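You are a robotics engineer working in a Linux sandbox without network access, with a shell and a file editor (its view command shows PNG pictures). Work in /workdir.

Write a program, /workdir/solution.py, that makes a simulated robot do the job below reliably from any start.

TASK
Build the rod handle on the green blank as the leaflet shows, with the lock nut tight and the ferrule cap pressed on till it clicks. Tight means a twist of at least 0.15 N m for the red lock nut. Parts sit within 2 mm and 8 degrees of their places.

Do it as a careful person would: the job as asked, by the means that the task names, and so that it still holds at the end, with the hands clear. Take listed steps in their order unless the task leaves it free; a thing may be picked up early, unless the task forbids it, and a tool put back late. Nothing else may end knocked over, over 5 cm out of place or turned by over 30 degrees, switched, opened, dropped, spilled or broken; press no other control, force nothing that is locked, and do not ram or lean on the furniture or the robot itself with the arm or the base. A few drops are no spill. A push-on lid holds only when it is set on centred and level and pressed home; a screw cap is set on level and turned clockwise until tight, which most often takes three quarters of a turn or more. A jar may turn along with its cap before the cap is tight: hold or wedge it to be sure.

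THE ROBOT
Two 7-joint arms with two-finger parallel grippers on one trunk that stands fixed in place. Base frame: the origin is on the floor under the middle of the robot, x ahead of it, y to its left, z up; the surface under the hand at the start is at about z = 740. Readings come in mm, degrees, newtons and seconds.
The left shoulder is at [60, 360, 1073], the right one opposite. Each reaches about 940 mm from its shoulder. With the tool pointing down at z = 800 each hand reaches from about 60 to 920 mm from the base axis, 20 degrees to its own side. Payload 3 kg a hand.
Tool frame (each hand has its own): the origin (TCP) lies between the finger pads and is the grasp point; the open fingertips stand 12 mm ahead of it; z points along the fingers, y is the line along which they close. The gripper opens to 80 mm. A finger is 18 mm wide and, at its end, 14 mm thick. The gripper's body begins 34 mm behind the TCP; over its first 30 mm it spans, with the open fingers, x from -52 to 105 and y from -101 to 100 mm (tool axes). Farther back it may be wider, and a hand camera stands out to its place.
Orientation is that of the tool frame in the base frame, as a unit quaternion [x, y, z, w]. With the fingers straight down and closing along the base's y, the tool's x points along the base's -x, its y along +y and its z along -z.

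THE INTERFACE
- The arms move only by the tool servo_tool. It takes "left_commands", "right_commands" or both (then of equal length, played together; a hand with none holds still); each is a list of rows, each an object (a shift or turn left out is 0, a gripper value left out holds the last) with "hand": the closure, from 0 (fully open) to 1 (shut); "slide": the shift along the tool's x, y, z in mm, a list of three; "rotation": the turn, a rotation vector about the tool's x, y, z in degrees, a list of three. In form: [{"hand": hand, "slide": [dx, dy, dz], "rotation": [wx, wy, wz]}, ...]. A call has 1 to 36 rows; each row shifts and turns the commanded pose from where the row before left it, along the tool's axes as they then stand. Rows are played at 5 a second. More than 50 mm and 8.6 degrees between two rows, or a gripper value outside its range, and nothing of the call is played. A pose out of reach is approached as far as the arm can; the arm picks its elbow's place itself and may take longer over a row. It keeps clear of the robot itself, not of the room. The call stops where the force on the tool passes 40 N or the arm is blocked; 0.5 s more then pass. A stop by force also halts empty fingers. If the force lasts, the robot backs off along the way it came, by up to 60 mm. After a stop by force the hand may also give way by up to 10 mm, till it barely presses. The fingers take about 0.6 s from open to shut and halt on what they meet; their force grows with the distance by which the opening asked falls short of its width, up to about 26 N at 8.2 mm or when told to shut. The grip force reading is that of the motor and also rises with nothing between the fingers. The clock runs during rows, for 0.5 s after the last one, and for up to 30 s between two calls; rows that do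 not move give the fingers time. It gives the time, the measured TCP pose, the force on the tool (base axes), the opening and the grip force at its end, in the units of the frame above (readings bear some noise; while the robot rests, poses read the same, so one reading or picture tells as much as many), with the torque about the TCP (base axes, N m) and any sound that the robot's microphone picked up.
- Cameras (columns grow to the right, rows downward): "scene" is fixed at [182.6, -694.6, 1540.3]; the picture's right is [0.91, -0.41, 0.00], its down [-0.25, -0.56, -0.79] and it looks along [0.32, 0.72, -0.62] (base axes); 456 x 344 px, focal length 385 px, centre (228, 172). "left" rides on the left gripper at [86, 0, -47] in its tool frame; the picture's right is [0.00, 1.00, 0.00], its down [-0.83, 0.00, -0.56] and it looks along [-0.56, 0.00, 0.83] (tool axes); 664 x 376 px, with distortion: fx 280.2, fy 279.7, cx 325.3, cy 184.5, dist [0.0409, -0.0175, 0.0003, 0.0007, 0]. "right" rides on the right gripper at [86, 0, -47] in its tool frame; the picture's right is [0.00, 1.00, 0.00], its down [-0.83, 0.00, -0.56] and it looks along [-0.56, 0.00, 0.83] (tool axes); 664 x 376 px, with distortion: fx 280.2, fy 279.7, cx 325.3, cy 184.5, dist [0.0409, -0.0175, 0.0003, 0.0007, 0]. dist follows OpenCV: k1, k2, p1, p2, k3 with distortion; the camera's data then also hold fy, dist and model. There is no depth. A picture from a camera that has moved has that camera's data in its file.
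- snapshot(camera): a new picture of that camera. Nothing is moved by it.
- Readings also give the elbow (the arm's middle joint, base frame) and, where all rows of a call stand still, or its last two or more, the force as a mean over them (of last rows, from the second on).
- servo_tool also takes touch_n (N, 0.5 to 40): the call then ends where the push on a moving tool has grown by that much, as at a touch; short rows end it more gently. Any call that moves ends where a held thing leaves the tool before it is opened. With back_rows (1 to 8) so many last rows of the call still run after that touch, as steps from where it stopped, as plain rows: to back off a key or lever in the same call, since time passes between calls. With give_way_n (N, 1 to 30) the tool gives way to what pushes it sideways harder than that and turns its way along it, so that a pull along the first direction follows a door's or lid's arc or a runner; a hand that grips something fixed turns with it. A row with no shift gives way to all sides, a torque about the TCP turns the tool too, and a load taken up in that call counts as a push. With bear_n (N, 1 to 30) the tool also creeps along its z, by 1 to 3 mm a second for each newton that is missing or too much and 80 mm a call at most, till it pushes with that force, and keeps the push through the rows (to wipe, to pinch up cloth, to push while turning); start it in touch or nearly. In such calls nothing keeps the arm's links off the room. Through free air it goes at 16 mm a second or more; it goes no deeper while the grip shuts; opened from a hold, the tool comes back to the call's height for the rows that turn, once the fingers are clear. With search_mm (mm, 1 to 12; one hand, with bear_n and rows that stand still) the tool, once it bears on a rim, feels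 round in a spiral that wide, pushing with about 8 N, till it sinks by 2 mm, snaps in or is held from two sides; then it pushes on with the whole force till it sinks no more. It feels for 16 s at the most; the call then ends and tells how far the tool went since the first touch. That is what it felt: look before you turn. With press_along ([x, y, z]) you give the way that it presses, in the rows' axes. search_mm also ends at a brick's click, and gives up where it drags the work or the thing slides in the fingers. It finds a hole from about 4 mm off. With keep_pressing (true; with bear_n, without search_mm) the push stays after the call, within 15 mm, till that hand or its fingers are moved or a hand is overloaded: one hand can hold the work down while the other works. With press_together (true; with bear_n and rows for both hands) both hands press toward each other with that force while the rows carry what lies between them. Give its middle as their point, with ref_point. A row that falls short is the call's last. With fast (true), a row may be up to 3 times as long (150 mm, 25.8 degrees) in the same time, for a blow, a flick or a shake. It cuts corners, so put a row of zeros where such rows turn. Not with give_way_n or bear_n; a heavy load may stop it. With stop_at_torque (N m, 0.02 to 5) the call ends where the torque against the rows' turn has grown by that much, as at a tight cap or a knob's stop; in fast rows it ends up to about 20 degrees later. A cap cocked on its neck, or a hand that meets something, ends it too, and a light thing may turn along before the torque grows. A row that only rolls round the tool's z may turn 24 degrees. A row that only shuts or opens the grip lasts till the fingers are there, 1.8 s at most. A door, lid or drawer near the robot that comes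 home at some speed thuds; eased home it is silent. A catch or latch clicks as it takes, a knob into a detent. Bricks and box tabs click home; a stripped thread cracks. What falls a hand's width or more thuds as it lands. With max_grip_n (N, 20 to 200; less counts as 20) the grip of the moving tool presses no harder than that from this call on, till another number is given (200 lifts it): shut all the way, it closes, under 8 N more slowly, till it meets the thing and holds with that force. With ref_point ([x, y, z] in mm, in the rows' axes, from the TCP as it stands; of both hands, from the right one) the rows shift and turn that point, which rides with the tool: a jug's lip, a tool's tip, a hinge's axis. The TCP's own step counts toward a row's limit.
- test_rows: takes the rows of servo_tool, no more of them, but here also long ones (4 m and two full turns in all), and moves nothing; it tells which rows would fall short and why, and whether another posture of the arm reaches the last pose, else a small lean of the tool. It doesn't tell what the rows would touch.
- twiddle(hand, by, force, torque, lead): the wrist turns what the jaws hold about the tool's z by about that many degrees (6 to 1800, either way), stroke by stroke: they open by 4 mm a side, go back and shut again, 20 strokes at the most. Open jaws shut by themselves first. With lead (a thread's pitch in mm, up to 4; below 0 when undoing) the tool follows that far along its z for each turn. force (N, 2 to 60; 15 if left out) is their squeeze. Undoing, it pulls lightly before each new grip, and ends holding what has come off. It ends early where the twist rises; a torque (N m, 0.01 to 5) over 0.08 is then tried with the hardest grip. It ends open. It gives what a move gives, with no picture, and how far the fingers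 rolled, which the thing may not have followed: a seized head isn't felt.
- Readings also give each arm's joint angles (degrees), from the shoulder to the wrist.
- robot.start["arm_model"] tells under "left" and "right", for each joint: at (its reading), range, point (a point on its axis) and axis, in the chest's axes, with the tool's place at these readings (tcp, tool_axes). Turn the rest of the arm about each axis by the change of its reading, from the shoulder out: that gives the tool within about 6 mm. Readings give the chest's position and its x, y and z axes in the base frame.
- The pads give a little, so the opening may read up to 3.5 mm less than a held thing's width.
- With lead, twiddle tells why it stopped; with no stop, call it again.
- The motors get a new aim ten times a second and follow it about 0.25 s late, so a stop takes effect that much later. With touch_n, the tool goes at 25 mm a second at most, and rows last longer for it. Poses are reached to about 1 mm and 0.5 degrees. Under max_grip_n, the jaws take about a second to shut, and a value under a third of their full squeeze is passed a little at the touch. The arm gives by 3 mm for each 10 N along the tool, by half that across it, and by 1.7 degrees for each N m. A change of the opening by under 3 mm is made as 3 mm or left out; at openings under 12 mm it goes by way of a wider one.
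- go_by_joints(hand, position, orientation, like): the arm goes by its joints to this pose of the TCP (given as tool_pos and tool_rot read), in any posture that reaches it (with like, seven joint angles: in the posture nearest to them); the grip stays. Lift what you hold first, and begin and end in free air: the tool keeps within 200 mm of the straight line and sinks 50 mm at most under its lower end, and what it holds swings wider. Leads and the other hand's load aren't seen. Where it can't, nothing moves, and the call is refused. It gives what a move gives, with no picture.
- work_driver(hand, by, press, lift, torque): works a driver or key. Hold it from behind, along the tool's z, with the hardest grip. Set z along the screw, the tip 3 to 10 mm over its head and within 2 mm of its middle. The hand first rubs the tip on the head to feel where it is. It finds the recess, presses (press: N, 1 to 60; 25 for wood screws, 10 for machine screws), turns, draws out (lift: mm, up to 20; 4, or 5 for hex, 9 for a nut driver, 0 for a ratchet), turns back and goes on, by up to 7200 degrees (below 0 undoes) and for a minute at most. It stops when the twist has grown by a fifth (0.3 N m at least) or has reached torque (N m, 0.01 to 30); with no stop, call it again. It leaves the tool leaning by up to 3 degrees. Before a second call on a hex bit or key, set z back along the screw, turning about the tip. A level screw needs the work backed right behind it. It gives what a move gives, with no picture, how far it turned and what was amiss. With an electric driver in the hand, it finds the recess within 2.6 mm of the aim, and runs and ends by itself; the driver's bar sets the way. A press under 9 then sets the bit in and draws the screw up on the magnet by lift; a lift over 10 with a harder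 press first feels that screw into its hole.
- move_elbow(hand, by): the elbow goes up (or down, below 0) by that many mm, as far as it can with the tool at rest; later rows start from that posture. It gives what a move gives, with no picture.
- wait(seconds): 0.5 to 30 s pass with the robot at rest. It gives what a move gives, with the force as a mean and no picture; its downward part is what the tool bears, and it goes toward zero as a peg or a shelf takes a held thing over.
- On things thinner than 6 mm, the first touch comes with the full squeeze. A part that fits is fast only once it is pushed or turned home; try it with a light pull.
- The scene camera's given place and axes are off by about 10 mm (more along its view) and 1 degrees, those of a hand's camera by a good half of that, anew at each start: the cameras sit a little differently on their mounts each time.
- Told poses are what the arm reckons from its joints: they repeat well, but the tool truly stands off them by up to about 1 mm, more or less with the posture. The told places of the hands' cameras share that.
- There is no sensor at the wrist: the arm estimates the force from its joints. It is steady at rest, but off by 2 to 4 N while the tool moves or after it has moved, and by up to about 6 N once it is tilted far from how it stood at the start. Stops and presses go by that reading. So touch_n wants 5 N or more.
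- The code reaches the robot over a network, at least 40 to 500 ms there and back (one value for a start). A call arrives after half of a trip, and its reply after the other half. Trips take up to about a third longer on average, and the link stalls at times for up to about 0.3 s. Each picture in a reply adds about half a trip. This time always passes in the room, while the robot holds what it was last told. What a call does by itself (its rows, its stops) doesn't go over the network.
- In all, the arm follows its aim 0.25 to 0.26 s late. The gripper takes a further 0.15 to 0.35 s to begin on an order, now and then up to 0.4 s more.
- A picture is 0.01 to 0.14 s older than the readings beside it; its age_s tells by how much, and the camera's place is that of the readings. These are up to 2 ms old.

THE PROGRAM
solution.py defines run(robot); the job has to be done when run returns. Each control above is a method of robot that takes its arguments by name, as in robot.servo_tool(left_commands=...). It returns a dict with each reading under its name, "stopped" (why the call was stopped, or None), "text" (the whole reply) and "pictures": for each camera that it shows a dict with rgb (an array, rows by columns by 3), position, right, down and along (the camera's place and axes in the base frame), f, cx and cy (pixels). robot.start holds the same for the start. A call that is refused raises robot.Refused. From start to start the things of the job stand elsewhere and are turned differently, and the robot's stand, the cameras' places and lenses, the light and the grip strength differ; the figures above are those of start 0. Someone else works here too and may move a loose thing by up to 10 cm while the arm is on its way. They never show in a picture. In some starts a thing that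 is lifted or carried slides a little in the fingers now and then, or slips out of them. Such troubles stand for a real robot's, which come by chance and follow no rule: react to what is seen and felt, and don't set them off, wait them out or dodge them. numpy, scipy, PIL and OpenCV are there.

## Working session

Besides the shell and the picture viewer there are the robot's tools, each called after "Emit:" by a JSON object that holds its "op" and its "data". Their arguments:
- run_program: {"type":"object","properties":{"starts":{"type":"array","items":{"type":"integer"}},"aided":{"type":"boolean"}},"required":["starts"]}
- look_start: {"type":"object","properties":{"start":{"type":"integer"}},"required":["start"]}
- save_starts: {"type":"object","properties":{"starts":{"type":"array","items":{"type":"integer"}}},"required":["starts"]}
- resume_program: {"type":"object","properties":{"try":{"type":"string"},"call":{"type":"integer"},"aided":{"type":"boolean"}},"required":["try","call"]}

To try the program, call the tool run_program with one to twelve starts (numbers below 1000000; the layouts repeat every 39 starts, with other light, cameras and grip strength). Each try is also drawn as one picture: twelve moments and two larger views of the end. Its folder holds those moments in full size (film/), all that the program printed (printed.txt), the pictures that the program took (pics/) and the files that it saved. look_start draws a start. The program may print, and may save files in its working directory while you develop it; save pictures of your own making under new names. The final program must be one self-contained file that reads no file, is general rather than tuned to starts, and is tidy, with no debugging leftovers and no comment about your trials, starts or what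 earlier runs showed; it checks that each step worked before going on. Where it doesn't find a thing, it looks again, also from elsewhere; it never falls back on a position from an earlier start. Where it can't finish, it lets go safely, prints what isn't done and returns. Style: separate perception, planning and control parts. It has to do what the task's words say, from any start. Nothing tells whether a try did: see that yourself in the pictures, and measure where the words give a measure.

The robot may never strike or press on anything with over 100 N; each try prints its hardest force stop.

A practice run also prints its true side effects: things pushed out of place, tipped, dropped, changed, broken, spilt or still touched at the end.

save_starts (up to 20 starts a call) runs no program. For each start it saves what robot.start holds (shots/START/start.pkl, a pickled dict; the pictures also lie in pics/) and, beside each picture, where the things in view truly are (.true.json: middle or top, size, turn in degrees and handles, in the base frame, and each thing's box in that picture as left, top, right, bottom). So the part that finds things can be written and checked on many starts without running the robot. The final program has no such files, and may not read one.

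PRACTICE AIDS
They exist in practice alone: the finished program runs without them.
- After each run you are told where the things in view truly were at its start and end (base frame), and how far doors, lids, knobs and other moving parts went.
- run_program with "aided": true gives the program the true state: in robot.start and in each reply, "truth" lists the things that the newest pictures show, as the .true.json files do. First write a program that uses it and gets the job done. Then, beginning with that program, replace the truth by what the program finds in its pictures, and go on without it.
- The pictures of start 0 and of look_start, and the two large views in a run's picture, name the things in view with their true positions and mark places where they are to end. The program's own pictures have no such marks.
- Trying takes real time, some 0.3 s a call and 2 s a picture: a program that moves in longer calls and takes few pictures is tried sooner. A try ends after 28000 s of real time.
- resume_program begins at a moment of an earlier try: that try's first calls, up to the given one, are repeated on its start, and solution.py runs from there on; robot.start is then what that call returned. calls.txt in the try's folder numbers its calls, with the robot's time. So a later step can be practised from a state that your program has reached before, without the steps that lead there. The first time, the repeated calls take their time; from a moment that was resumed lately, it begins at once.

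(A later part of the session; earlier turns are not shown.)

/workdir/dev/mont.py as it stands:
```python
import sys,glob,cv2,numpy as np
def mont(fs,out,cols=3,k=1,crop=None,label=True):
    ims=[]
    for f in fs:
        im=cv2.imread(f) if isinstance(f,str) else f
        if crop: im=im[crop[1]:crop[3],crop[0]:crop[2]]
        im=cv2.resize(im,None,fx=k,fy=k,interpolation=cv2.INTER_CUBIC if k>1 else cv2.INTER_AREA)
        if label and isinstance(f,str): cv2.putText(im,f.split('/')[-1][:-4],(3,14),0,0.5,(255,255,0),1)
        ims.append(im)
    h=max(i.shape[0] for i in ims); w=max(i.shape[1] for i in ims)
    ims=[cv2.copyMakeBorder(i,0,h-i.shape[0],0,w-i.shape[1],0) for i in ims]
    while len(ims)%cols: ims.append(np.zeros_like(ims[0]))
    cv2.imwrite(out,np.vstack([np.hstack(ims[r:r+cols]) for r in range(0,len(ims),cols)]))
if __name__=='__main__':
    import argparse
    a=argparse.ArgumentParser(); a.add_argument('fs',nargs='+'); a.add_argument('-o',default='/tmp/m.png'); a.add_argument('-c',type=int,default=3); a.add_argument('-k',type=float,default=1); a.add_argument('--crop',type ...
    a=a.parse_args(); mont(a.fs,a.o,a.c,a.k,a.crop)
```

```bash
cd /workdir; python3 dev/mont.py $(ls runs/01[234]*/pics/*.png | grep -v /000_) -c 4 -k 0.75
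```

```text
(no output)
```

View /tmp/m.png

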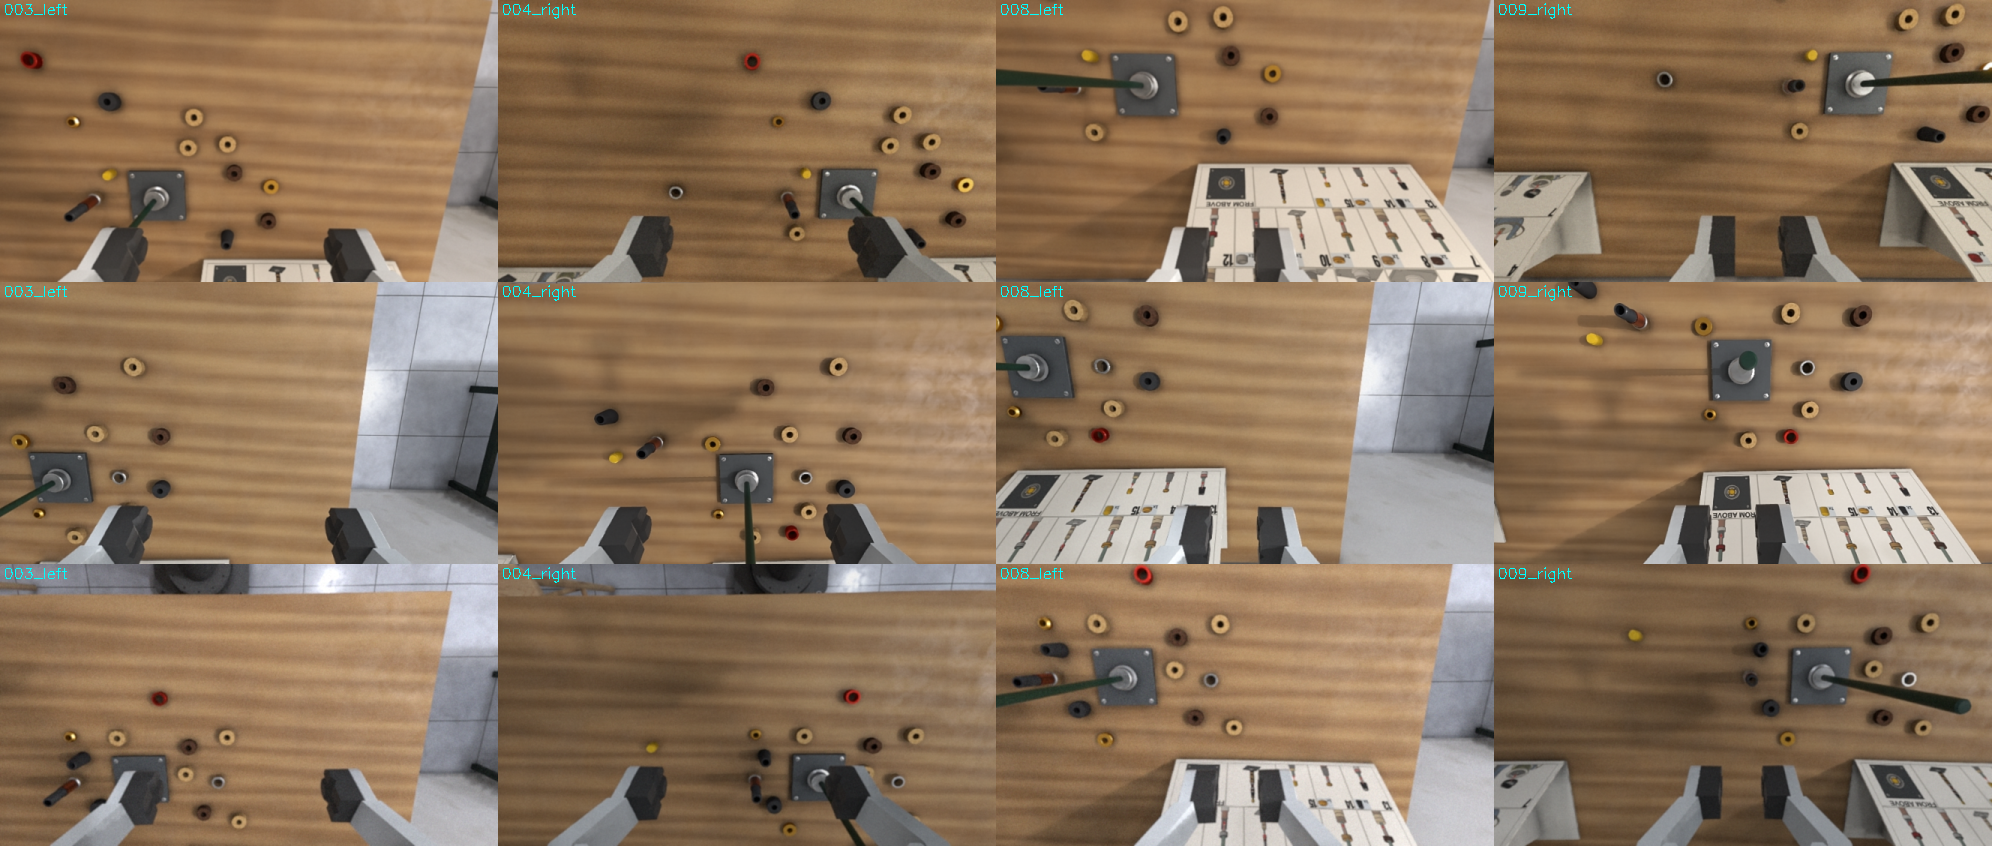

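```bash
cd /workdir && ls && ls dev runs && cat solution.py && cat dev/base.py && cat dev/kin.py && cat dev/mont.py
```

```text
dev
pics
runs
shots
solution.py
start0
dev:
__pycache__
base.py
kin.py
mont.py

runs:
003_start0
004_start0
005_start0
006_start0
007_start0
008_start0
009_start0
010_start0
011_start0
012_start0
012_start1
012_start2
import sys; sys.path.insert(0,'/workdir/dev')
from base import *
def run(robot):
    L=Arm(robot,'left'); A=Arm(robot,'right'); out=[]
    R=Ry(22)@DOWN
    for x,h in ((470,0),(690,0.75)):
        rl=L.rows(np.array([x,190,1075.]),R,h); rr=A.rows(np.array([x,-190,1075.]),R,h)
        n=max(len(rl),len(rr),6); rl+=[{}]*(n-len(rl)); rr+=[{}]*(n-len(rr))
        r=robot.servo_tool(left_commands=rl,right_commands=rr)
        r=robot.wait(seconds=0.5)
        for a in (L,A): a.take(r); a.cp=a.p.copy(); a.cR=a.R.copy()
        for a in (L,A): out.append((a.side,r,a.snap()))
    pickle.dump((robot.start,out),open('survey.pkl','wb'))
import numpy as np, cv2, pickle, json
from scipy.spatial.transform import Rotation as Rot
np.set_printoptions(precision=2, suppress=True, linewidth=200)
def unit(v): v=np.asarray(v,float); return v/np.linalg.norm(v)
def ray(p,uv):
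    uv=np.atleast_2d(np.asarray(uv,float))
    K=np.array([[p['f'],0,p['cx']],[0,p.get('fy',p['f']),p['cy']],[0,0,1]])
    n=cv2.undistortPoints(uv.reshape(-1,1,2),K,np.array(p.get('dist',[0]*5),float)).reshape(-1,2)
    return n[:,:1]*np.array(p['right'])+n[:,1:]*np.array(p['down'])+np.array(p['along'])
def onz(p,uv,z):
    d=ray(p,uv); o=np.array(p['position']); return o+d*((z-o[2])/d[:,2:3])
def proj(p,X):
    X=np.atleast_2d(np.asarray(X,float))-np.array(p['position'])
    z=X@np.array(p['along']); x=X@np.array(p['right'])/z; y=X@np.array(p['down'])/z
    k1,k2,p1,p2,k3=p.get('dist',[0]*5); r2=x*x+y*y; s=1+k1*r2+k2*r2*r2+k3*r2**3
    xd=x*s+2*p1*x*y+p2*(r2+2*x*x); yd=y*s+p1*(r2+2*y*y)+2*p2*x*y
    return np.c_[p['f']*xd+p['cx'],p.get('fy',p['f'])*yd+p['cy']]
class Arm:
    def __init__(s,robot,side):
        s.r=robot; s.side=side; s.take(robot.start); s.cp=s.p.copy(); s.cR=s.R.copy(); s.verbose=True
    def take(s,r):
        s.last=r
        if s.side+'_tool_pos' in r:
            s.p=np.array(r[s.side+'_tool_pos'],float); s.R=Rot.from_quat(r[s.side+'_tool_rot']).as_matrix()
        return r
    def rows(s,p,R,hand=None,step=45,ang=8,p0=None,R0=None):
        p0=s.cp if p0 is None else p0; R0=s.cR if R0 is None else R0
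        rv=Rot.from_matrix(R0.T@R).as_rotvec()
        n=max(1,int(np.ceil(max(np.linalg.norm(p-p0)/step,np.degrees(np.linalg.norm(rv))/ang))))
        out=[]; Rc=R0
        for i in range(n):
            row={'slide':(Rc.T@(p-p0)/n).tolist(),'rotation':np.degrees(rv/n).tolist()}
            if hand is not None: row['hand']=hand
            out.append(row); Rc=Rc@Rot.from_rotvec(rv/n).as_matrix()
        return out
    def play(s,rows,**k):
        for i in range(0,len(rows),36):
            r=s.take(s.r.servo_tool(**{s.side+'_commands':rows[i:i+36]},**k))
            if r.get('heard'): print('HEARD',r['heard'])
            if r['stopped'] or any(x in k for x in ('bear_n','give_way_n')):
                s.cp=s.p.copy(); s.cR=s.R.copy()
                if r['stopped']: print('STOP',r['stopped']); break
            else:
                if 'short' in r['text']: print('SHORT',r['text'][:300])
                ref=np.array(k.get('ref_point',[0,0,0]),float)
                for w in rows[i:i+36]:
                    q=s.cp+s.cR@(ref+np.array(w.get('slide',[0,0,0]))); s.cR=s.cR@Rot.from_rotvec(np.radians(w.get('rotation',[0,0,0]))).as_matrix(); s.cp=q-s.cR@ref
        if np.linalg.norm(s.cp-s.p)>4 or Rot.from_matrix(s.cR.T@s.R).magnitude()>0.03: print('RESYNC'); s.cp=s.p.copy(); s.cR=s.R.copy()
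        return r
    def move(s,p,R=None,hand=None,step=45,ang=8,**k):
        R=s.cR if R is None else R; p=np.array(p,float)
        r=s.play(s.rows(p,R,hand,step,ang),**k)
        if s.verbose: print(s.side[0],'to',p,'err',s.p-p,np.degrees(Rot.from_matrix(R.T@s.R).as_rotvec()),'F',r[s.side+'_ft_force'],'w',r[s.side+'_width'],'j',r[s.side+'_joint angles'],'t',r['time_s'])
        return r
    def snap(s):
        return s.r.snapshot(camera=s.side)['pictures'][s.side]
DOWN=np.array([[-1.,0,0],[0,1,0],[0,0,-1]])
def Rz(a): return Rot.from_euler('z',a,degrees=True).as_matrix()
def Ry(a): return Rot.from_euler('y',a,degrees=True).as_matrix()
def Rx(a): return Rot.from_euler('x',a,degrees=True).as_matrix()
CAM=np.array([86.,0,-47])
def loadpic(path):
    p=json.load(open(path+'.json')); p['rgb']=cv2.imread(path+'.png')[:,:,::-1].copy(); return p
import numpy as np
from scipy.spatial.transform import Rotation as Rot
def rotm(a,t):
    K=np.array([[0,-a[2],a[1]],[a[2],0,-a[0]],[-a[1],a[0],0]]); return np.eye(3)+np.sin(t)*K+(1-np.cos(t))*K@K
class Kin:
    def __init__(s,m,chest):
        s.at=np.array(m['at']); s.range=np.array(m['range']); s.pt=np.array(m['point'])+chest; s.ax=np.array(m['axis']); s.ax/=np.linalg.norm(s.ax,axis=1)[:,None]
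        s.tcp=np.array(m['tcp'])+chest; s.R0=np.array(m['tool_axes']).T
    def frames(s,q):
        R=np.eye(3); t=np.zeros(3); out=[]
        for i in range(7):
            Ri=rotm(s.ax[i],np.radians(q[i]-s.at[i])); t=t+R@(s.pt[i]-Ri@s.pt[i]); R=R@Ri; out.append((R,t))
        return out
import sys,glob,cv2,numpy as np
def mont(fs,out,cols=3,k=1,crop=None,label=True):
    ims=[]
    for f in fs:
        im=cv2.imread(f) if isinstance(f,str) else f
        if crop: im=im[crop[1]:crop[3],crop[0]:crop[2]]
        im=cv2.resize(im,None,fx=k,fy=k,interpolation=cv2.INTER_CUBIC if k>1 else cv2.INTER_AREA)
        if label and isinstance(f,str): cv2.putText(im,f.split('/')[-1][:-4],(3,14),0,0.5,(255,255,0),1)
        ims.append(im)
    h=max(i.shape[0] for i in ims); w=max(i.shape[1] for i in ims)
    ims=[cv2.copyMakeBorder(i,0,h-i.shape[0],0,w-i.shape[1],0) for i in ims]
    while len(ims)%cols: ims.append(np.zeros_like(ims[0]))
    cv2.imwrite(out,np.vstack([np.hstack(ims[r:r+cols]) for r in range(0,len(ims),cols)]))
if __name__=='__main__':
    import argparse
    a=argparse.ArgumentParser(); a.add_argument('fs',nargs='+'); a.add_argument('-o',default='/tmp/m.png'); a.add_argument('-c',type=int,default=3); a.add_argument('-k',type=float,default=1); a.add_argument('--crop',type=int,nargs=4)
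    a=a.parse_args(); mont(a.fs,a.o,a.c,a.k,a.crop)
```

```bash
cd /workdir && ls runs/012_start0 runs/012_start0/pics shots/0 shots/0/pics && python3 dev/mont.py runs/012_start0/pics/*.png -c 2 && cat shots/0/pics/000_scene.true.json | head -c 3000
```

```text
runs/012_start0:
calls.txt
film
film.png
pics
printed.txt
solution.py
survey.pkl

runs/012_start0/pics:
000_left.json
000_left.png
000_right.json
000_right.png
000_scene.json
000_scene.png
003_left.json
003_left.png
004_right.json
004_right.png
008_left.json
008_left.png
009_right.json
009_right.png

shots/0:
pics
start.pkl

shots/0/pics:
000_left.json
000_left.png
000_left.true.json
000_right.json
000_right.png
000_right.true.json
000_scene.json
000_scene.png
000_scene.true.json
{"time_s": 0.0, "things": [{"name": "rubber butt ring", "centre": [424.0, -51.0, 749.0], "size": [34.0, 34.0, 18.0], "yaw": -91.0, "tilt": 0, "foot_top_z": [740.0, 758.0], "box": [208, 240, 221, 253]}, {"name": "pale cork ring", "centre": [451.0, 101.0, 746.0], "size": [32.0, 32.0, 13.0], "yaw": 86.0, "tilt": 0, "foot_top_z": [740.0, 753.0], "box": [198, 204, 209, 214]}, {"name": "dark cork ring", "centre": [563.0, 177.0, 746.0], "size": [32.0, 32.0, 13.0], "yaw": 121.0, "tilt": 0, "foot_top_z": [740.0, 753.0], "box": [223, 180, 232, 189]}, {"name": "pale cork ring", "centre": [702.0, -81.0, 746.0], "size": [32.0, 32.0, 13.0], "yaw": 82.0, "tilt": 0, "foot_top_z": [740.0, 753.0], "box": [302, 218, 314, 229]}, {"name": "pale cork ring", "centre": [510.0, 88.0, 746.0], "size": [32.0, 32.0, 13.0], "yaw": 62.0, "tilt": 0, "foot_top_z": [740.0, 753.0], "box": [218, 201, 229, 211]}, {"name": "dark cork ring", "centre": [670.0, 249.0, 746.0], "size": [32.0, 32.0, 13.0], "yaw": 157.0, "tilt": 0, "foot_top_z": [740.0, 753.0], "box": [243, 160, 252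, 168]}, {"name": "pale cork ring", "centre": [502.0, 164.0, 746.0], "size": [32.0, 32.0, 13.0], "yaw": 72.0, "tilt": 0, "foot_top_z": [740.0, 753.0], "box": [207, 187, 217, 197]}, {"name": "gold trim ring", "centre": [592.0, 252.0, 744.0], "size": [30.0, 30.0, 8.0], "yaw": 75.0, "tilt": 0, "foot_top_z": [740.0, 748.0], "box": [222, 166, 231, 173]}, {"name": "reel seat", "centre": [619.0, -104.0, 777.0], "size": [27.0, 27.0, 74.0], "yaw": 100.0, "tilt": 0, "foot_top_z": [740.0, 814.0], "box": [282, 218, 293, 243]}, {"name": "sliding hood", "centre": [607.0, -332.0, 747.0], "size": [27.0, 27.0, 13.0], "yaw": 135.0, "tilt": 0, "foot_top_z": [740.0, 753.0], "box": [327, 300, 340, 313]}, {"name": "tapered fore grip", "centre": [708.0, 162.0, 757.0], "size": [29.0, 29.0, 34.0], "yaw": -8.0, "tilt": 0, "foot_top_z": [740.0, 774.0], "box": [269, 167, 274, 179]}, {"name": "winding check", "centre": [463.0, -126.0, 744.0], "size": [22.0, 22.0, 9.0], "yaw": -70.0, "tilt": 0, "foot_top_z": [740.0, 749.0], "box": [235, 259, 244, 268]}, {"name": "red lock nut", "centre": [354.0, -178.0, 746.0], "size": [28.0, 28.0, 13.0], "yaw": 3.0, "tilt": 0, "foot_top_z": [740.0, 753.0], "box": [202, 287, 214, 300]}, {"name": "yellow ferrule cap", "centre": [567.0, -70.0, 749.0], "size": [19.0, 19.0, 18.0], "yaw": 73.0, "tilt": 0, "foot_top_z": [740.0, 758.0], "box": [261, 231, 268, 239]}]}
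```

View /tmp/m.png

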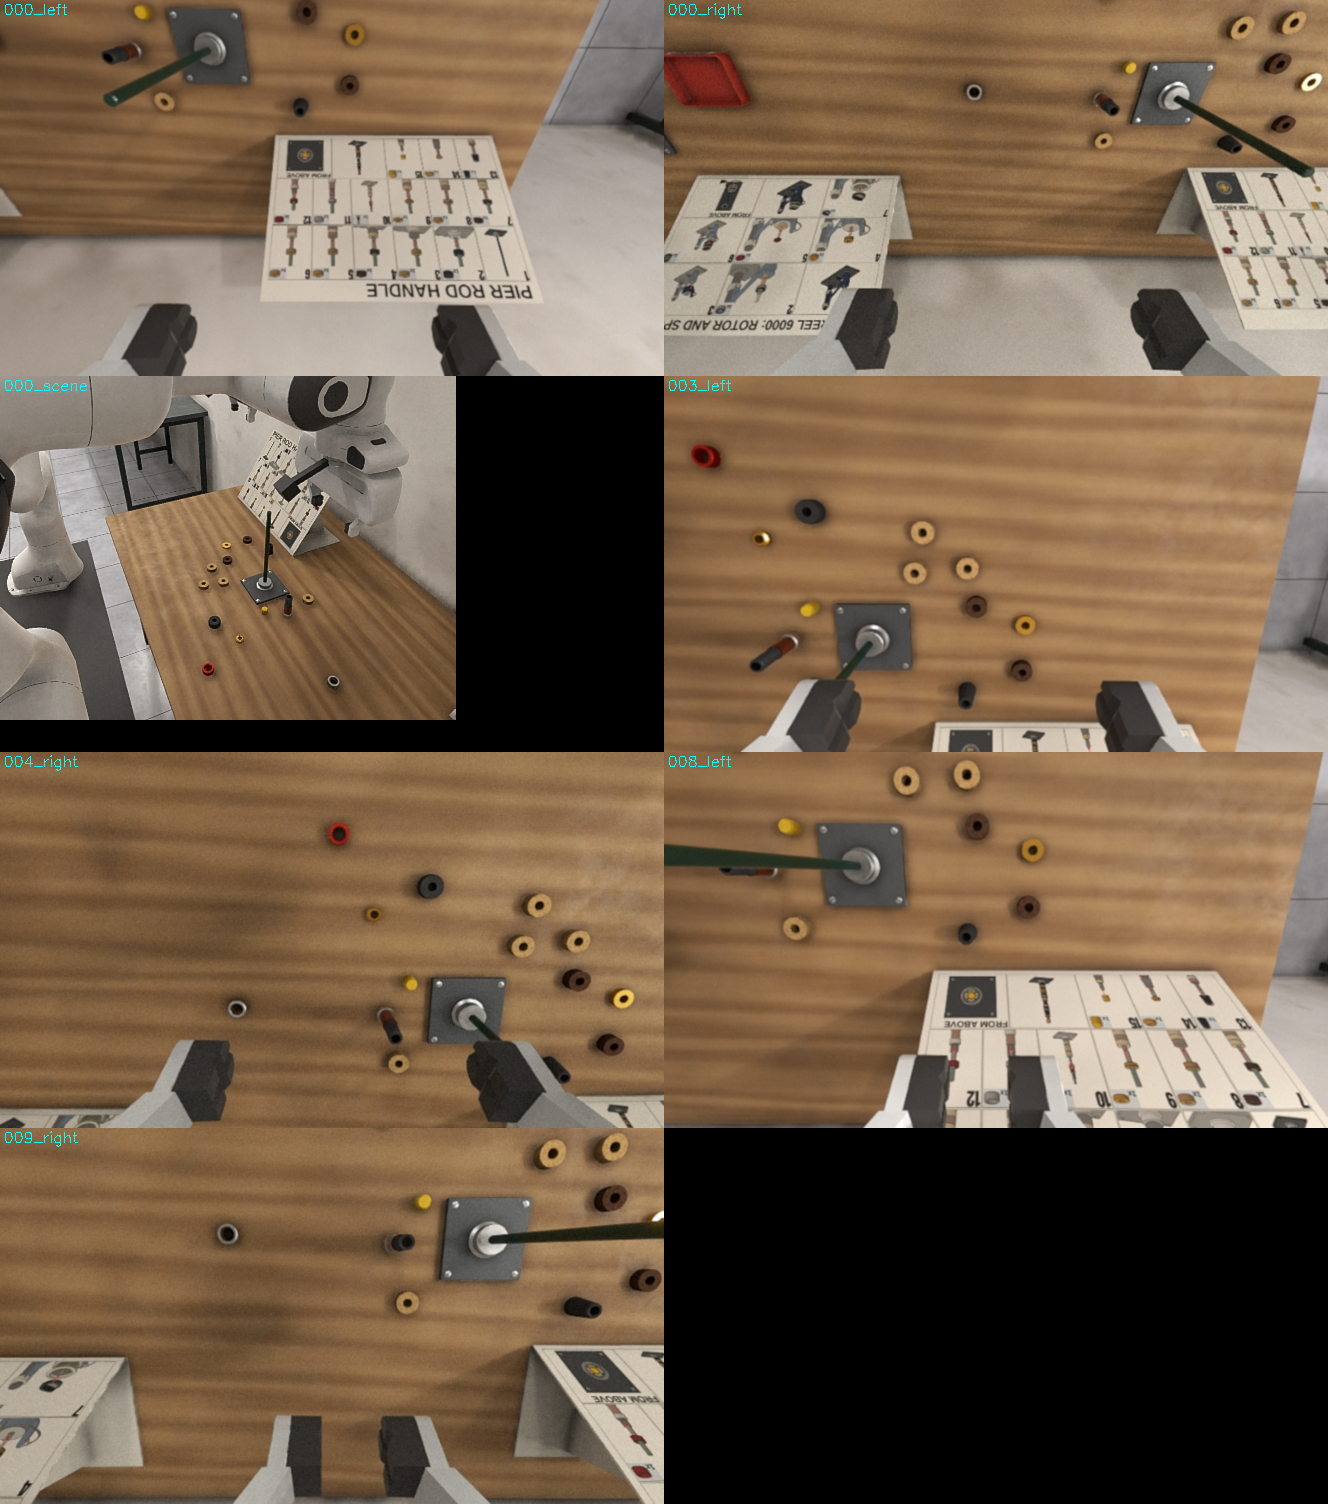

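```bash
cd /workdir && python3 dev/mont.py $(for i in $(seq 0 38); do echo shots/$i/pics/000_scene.png; done) -c 7 -k 0.55
```

```text
(no output)
```

View /tmp/m.png

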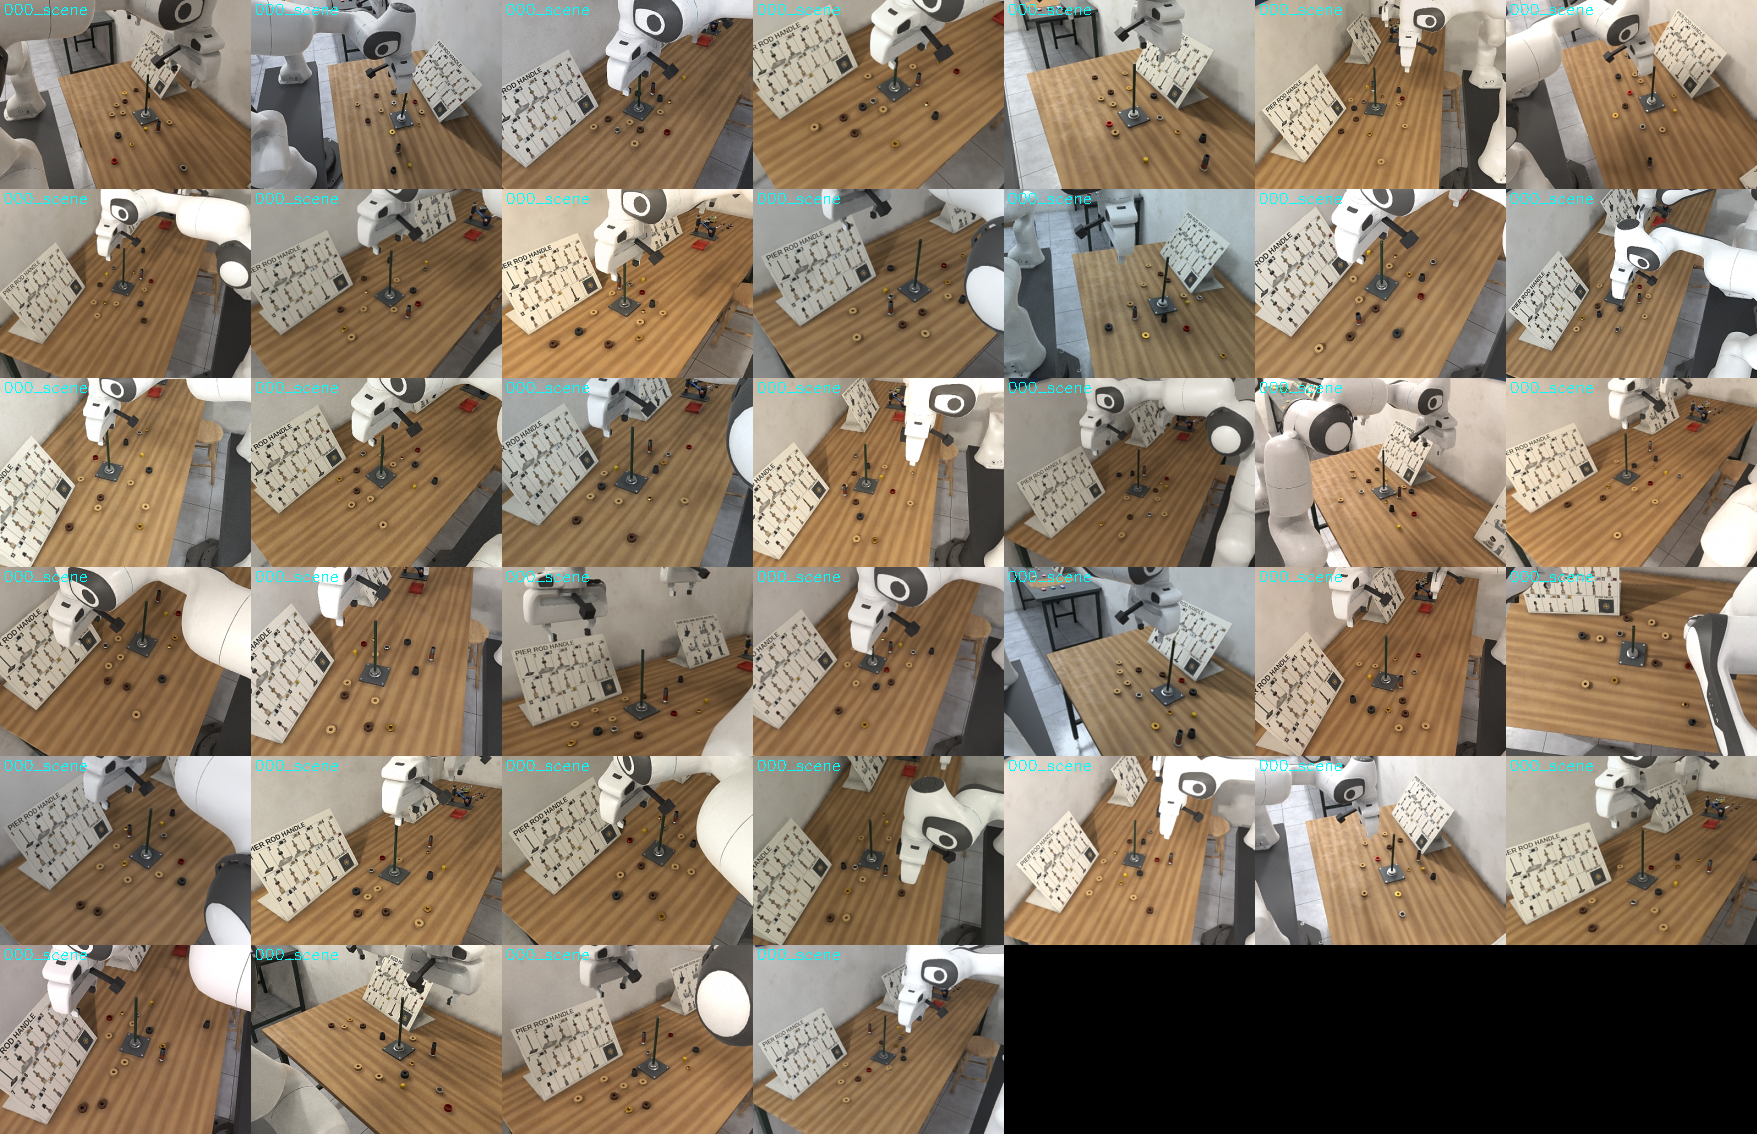

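```bash
cd /workdir && cat runs/012_start0/pics/003_left.json; echo; python3 - <<'E'
import pickle,numpy as np
s,out=pickle.load(open('runs/012_start1/survey.pkl','rb'))
print({k:(v if k not in('pictures','truth','text','arm_model') else '..') for k,v in s.items()})
print({k:(v if k not in('pictures','truth','text') else '..') for k,v in out[0][1].items()})
print({k:v for k,v in out[0][2].items() if k!='rgb'})
print(s['arm_model']['left'])
P=[]
for i in range(39):
    s=pickle.load(open(f'shots/{i}/start.pkl','rb'))
    P.append(s['left_tool_pos']+s['right_tool_pos']+[s['pictures']['left']['f'],s['pictures']['right']['f'],s['pictures']['left']['rgb'].shape[1]]+list(s['chest position']))
P=np.array(P); print(P.min(0),P.max(0))
E
```

```text
{"position": [408.3, 188.7, 1151.7], "right": [-0.0029, 1.0, 0.0018], "down": [0.9778, 0.0025, 0.2095], "along": [0.2095, 0.0023, -0.9778], "f": 280.2, "cx": 325.3, "cy": 184.5, "fy": 279.7, "dist": [0.0409, -0.0175, 0.0003, 0.0007, 0], "model": "radial", "age_s": 0.026}
{'stopped': None, 'text': '..', 'time_s': 0.0, 'left_tool_pos': [574.0, 222.0, 1171.0], 'left_tool_rot': [-0.001, 1.0, 0.0, 0.0], 'left_ft_force': [0.0, 0.0, 0.0], 'left_torque': [0.0, 0.0, 0.0], 'left_width': 80.0, 'left_grasp_force': 0.0, 'left_joint angles': [9.1, -5.4, 5.7, 110.1, 0.6, 75.4, 14.7], 'left_elbow': [110.0, 344.1, 1394.8], 'right_tool_pos': [519.9, -237.5, 1124.7], 'right_tool_rot': [0.001, 1.0, 0.0, 0.001], 'right_ft_force': [0.0, 0.0, 0.0], 'right_torque': [0.0, 0.0, 0.0], 'right_width': 80.0, 'right_grasp_force': 0.0, 'right_joint angles': [6.6, -14.6, 7.6, 126.6, 2.1, 67.8, 13.3], 'right_elbow': [58.0, -348.8, 1398.8], 'chest position': [-0.1, -0.1, 1073.1], 'chest axes': [[1.0, 0.0004, 0.0], [-0.0004, 1.0, 0.0], [0.0, 0.0, 1.0]], 'truth': '..', 'pictures':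 '..', 'arm_model': '..'}
{'stopped': None, 'text': '..', 'time_s': 3.3, 'left_tool_pos': [470.3, 190.0, 1075.4], 'left_tool_rot': [-0.001, 0.981, 0.0, -0.192], 'left_ft_force': [0.7, -2.2, 0.3], 'left_mean force': [0.72, -2.2, 0.32], 'left_torque': [0.22, -0.05, -0.01], 'left_width': 80.0, 'left_grasp_force': 0.2, 'left_joint angles': [11.4, -5.1, 7.7, 121.4, 7.8, 84.8, 16.9], 'left_elbow': [110.0, 338.9, 1394.9], 'right_tool_pos': [470.2, -190.0, 1075.1], 'right_tool_rot': [0.001, 0.982, 0.001, -0.191], 'right_ft_force': [0.7, -0.1, 0.2], 'right_mean force': [0.68, -0.14, 0.14], 'right_torque': [0.2, 0.12, 0.04], 'right_width': 80.0, 'right_grasp_force': 0.0, 'right_joint angles': [9.2, -5.3, 9.8, 121.6, 8.0, 84.6, 16.7], 'right_elbow': [109.0, -338.2, 1394.9], 'chest position': [-0.1, -0.1, 1073.1], 'chest axes': [[1.0, 0.0, 0.0], [0.0, 1.0, 0.0], [0.0, 0.0, 1.0]], 'truth': '..', 'pictures': '..'}
{'position': array([ 408.8,  189. , 1151.8]), 'right': array([-0.0014,  1.    , -0.001 ]), 'down': array([0.9777, 0.0016, 0.2098]), 'along': array([ 2.098e-01, -7.000e-04, -9.777e-01]), 'f': 280.2, 'cx': 325.3, 'cy': 184.5, 'fy': 279.7, 'dist': array([ 0.0409, -0.0175,  0.0003,  0.0007,  0.    ]), 'model': 'radial', 'age_s': 0.046}
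{'at': [9.1, -5.44, 5.69, 110.05, 0.55, 75.39, 14.69], 'range': [[-164.0, 164.0], [-99.0, 99.0], [-164.0, 164.0], [6.0, 174.0], [-164.0, 164.0], [-33.0, 179.0], [-209.0, 119.0]], 'point': [[60.0, 360.0, 0.0], [60.0, 360.0, 0.0], [30.4, 364.7, 314.6], [109.8, 343.7, 322.4], [489.3, 243.9, 305.1], [489.3, 243.9, 305.1], [574.4, 221.7, 198.1]], 'axis': [[0.0, 0.0, -1.0], [0.1582, 0.9874, 0.0], [0.0936, -0.015, -0.9955], [0.2549, 0.9669, 0.0094], [-0.9362, 0.2444, 0.2527], [0.2526, 0.9676, 0.0001], [0.0005, -0.0002, 1.0]], 'slides': [False, False, False, False, False, False, False], 'tcp': [574.3, 221.7, 98.1], 'tool_axes': [[-1.0, -0.001, 0.0005], [-0.001, 1.0, 0.0002], [-0.0005, 0.0002, -1.0]]}
[ 4.4450e+02 -1.5200e+01  1.1116e+03  3.9230e+02 -4.1560e+02  1.1080e+03
  2.8020e+02  2.8020e+02  6.6400e+02 -2.0000e-01 -3.0000e-01  1.0728e+03] [ 6.7430e+02  4.5200e+02  1.2150e+03  6.5250e+02 -3.5700e+01  1.2147e+03
  2.8020e+02  2.8020e+02  6.6400e+02  1.0000e-01  4.0000e-01  1.0732e+03]
```

```bash
cd /workdir && ls runs/006_start0/pics | grep png | tr '\n' ' '; echo; ls runs/010_start0/pics | grep png | tr '\n' ' '
```

```text
000_left.png 000_right.png 000_scene.png 106_left.png 120_right.png 134_right.png 140_left.png 145_left.png 151_right.png 157_left.png 161_left.png 
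492_left.png 511_left.png 512_right.png 514_left.png 515_right.png 528_left.png 529_right.png 531_left.png 532_right.png 569_left.png 575_left.png 582_right.png 588_right.png 596_right.png 615_right.png 617_scene.png 
```

```bash
cd /workdir && python3 dev/mont.py runs/006_start0/pics/1{06,20,34,40,45,51,57,61}*.png runs/010_start0/pics/{569,575,582,588,596,615}*.png -c 3 -k 0.9
```

```text
(no output)
```

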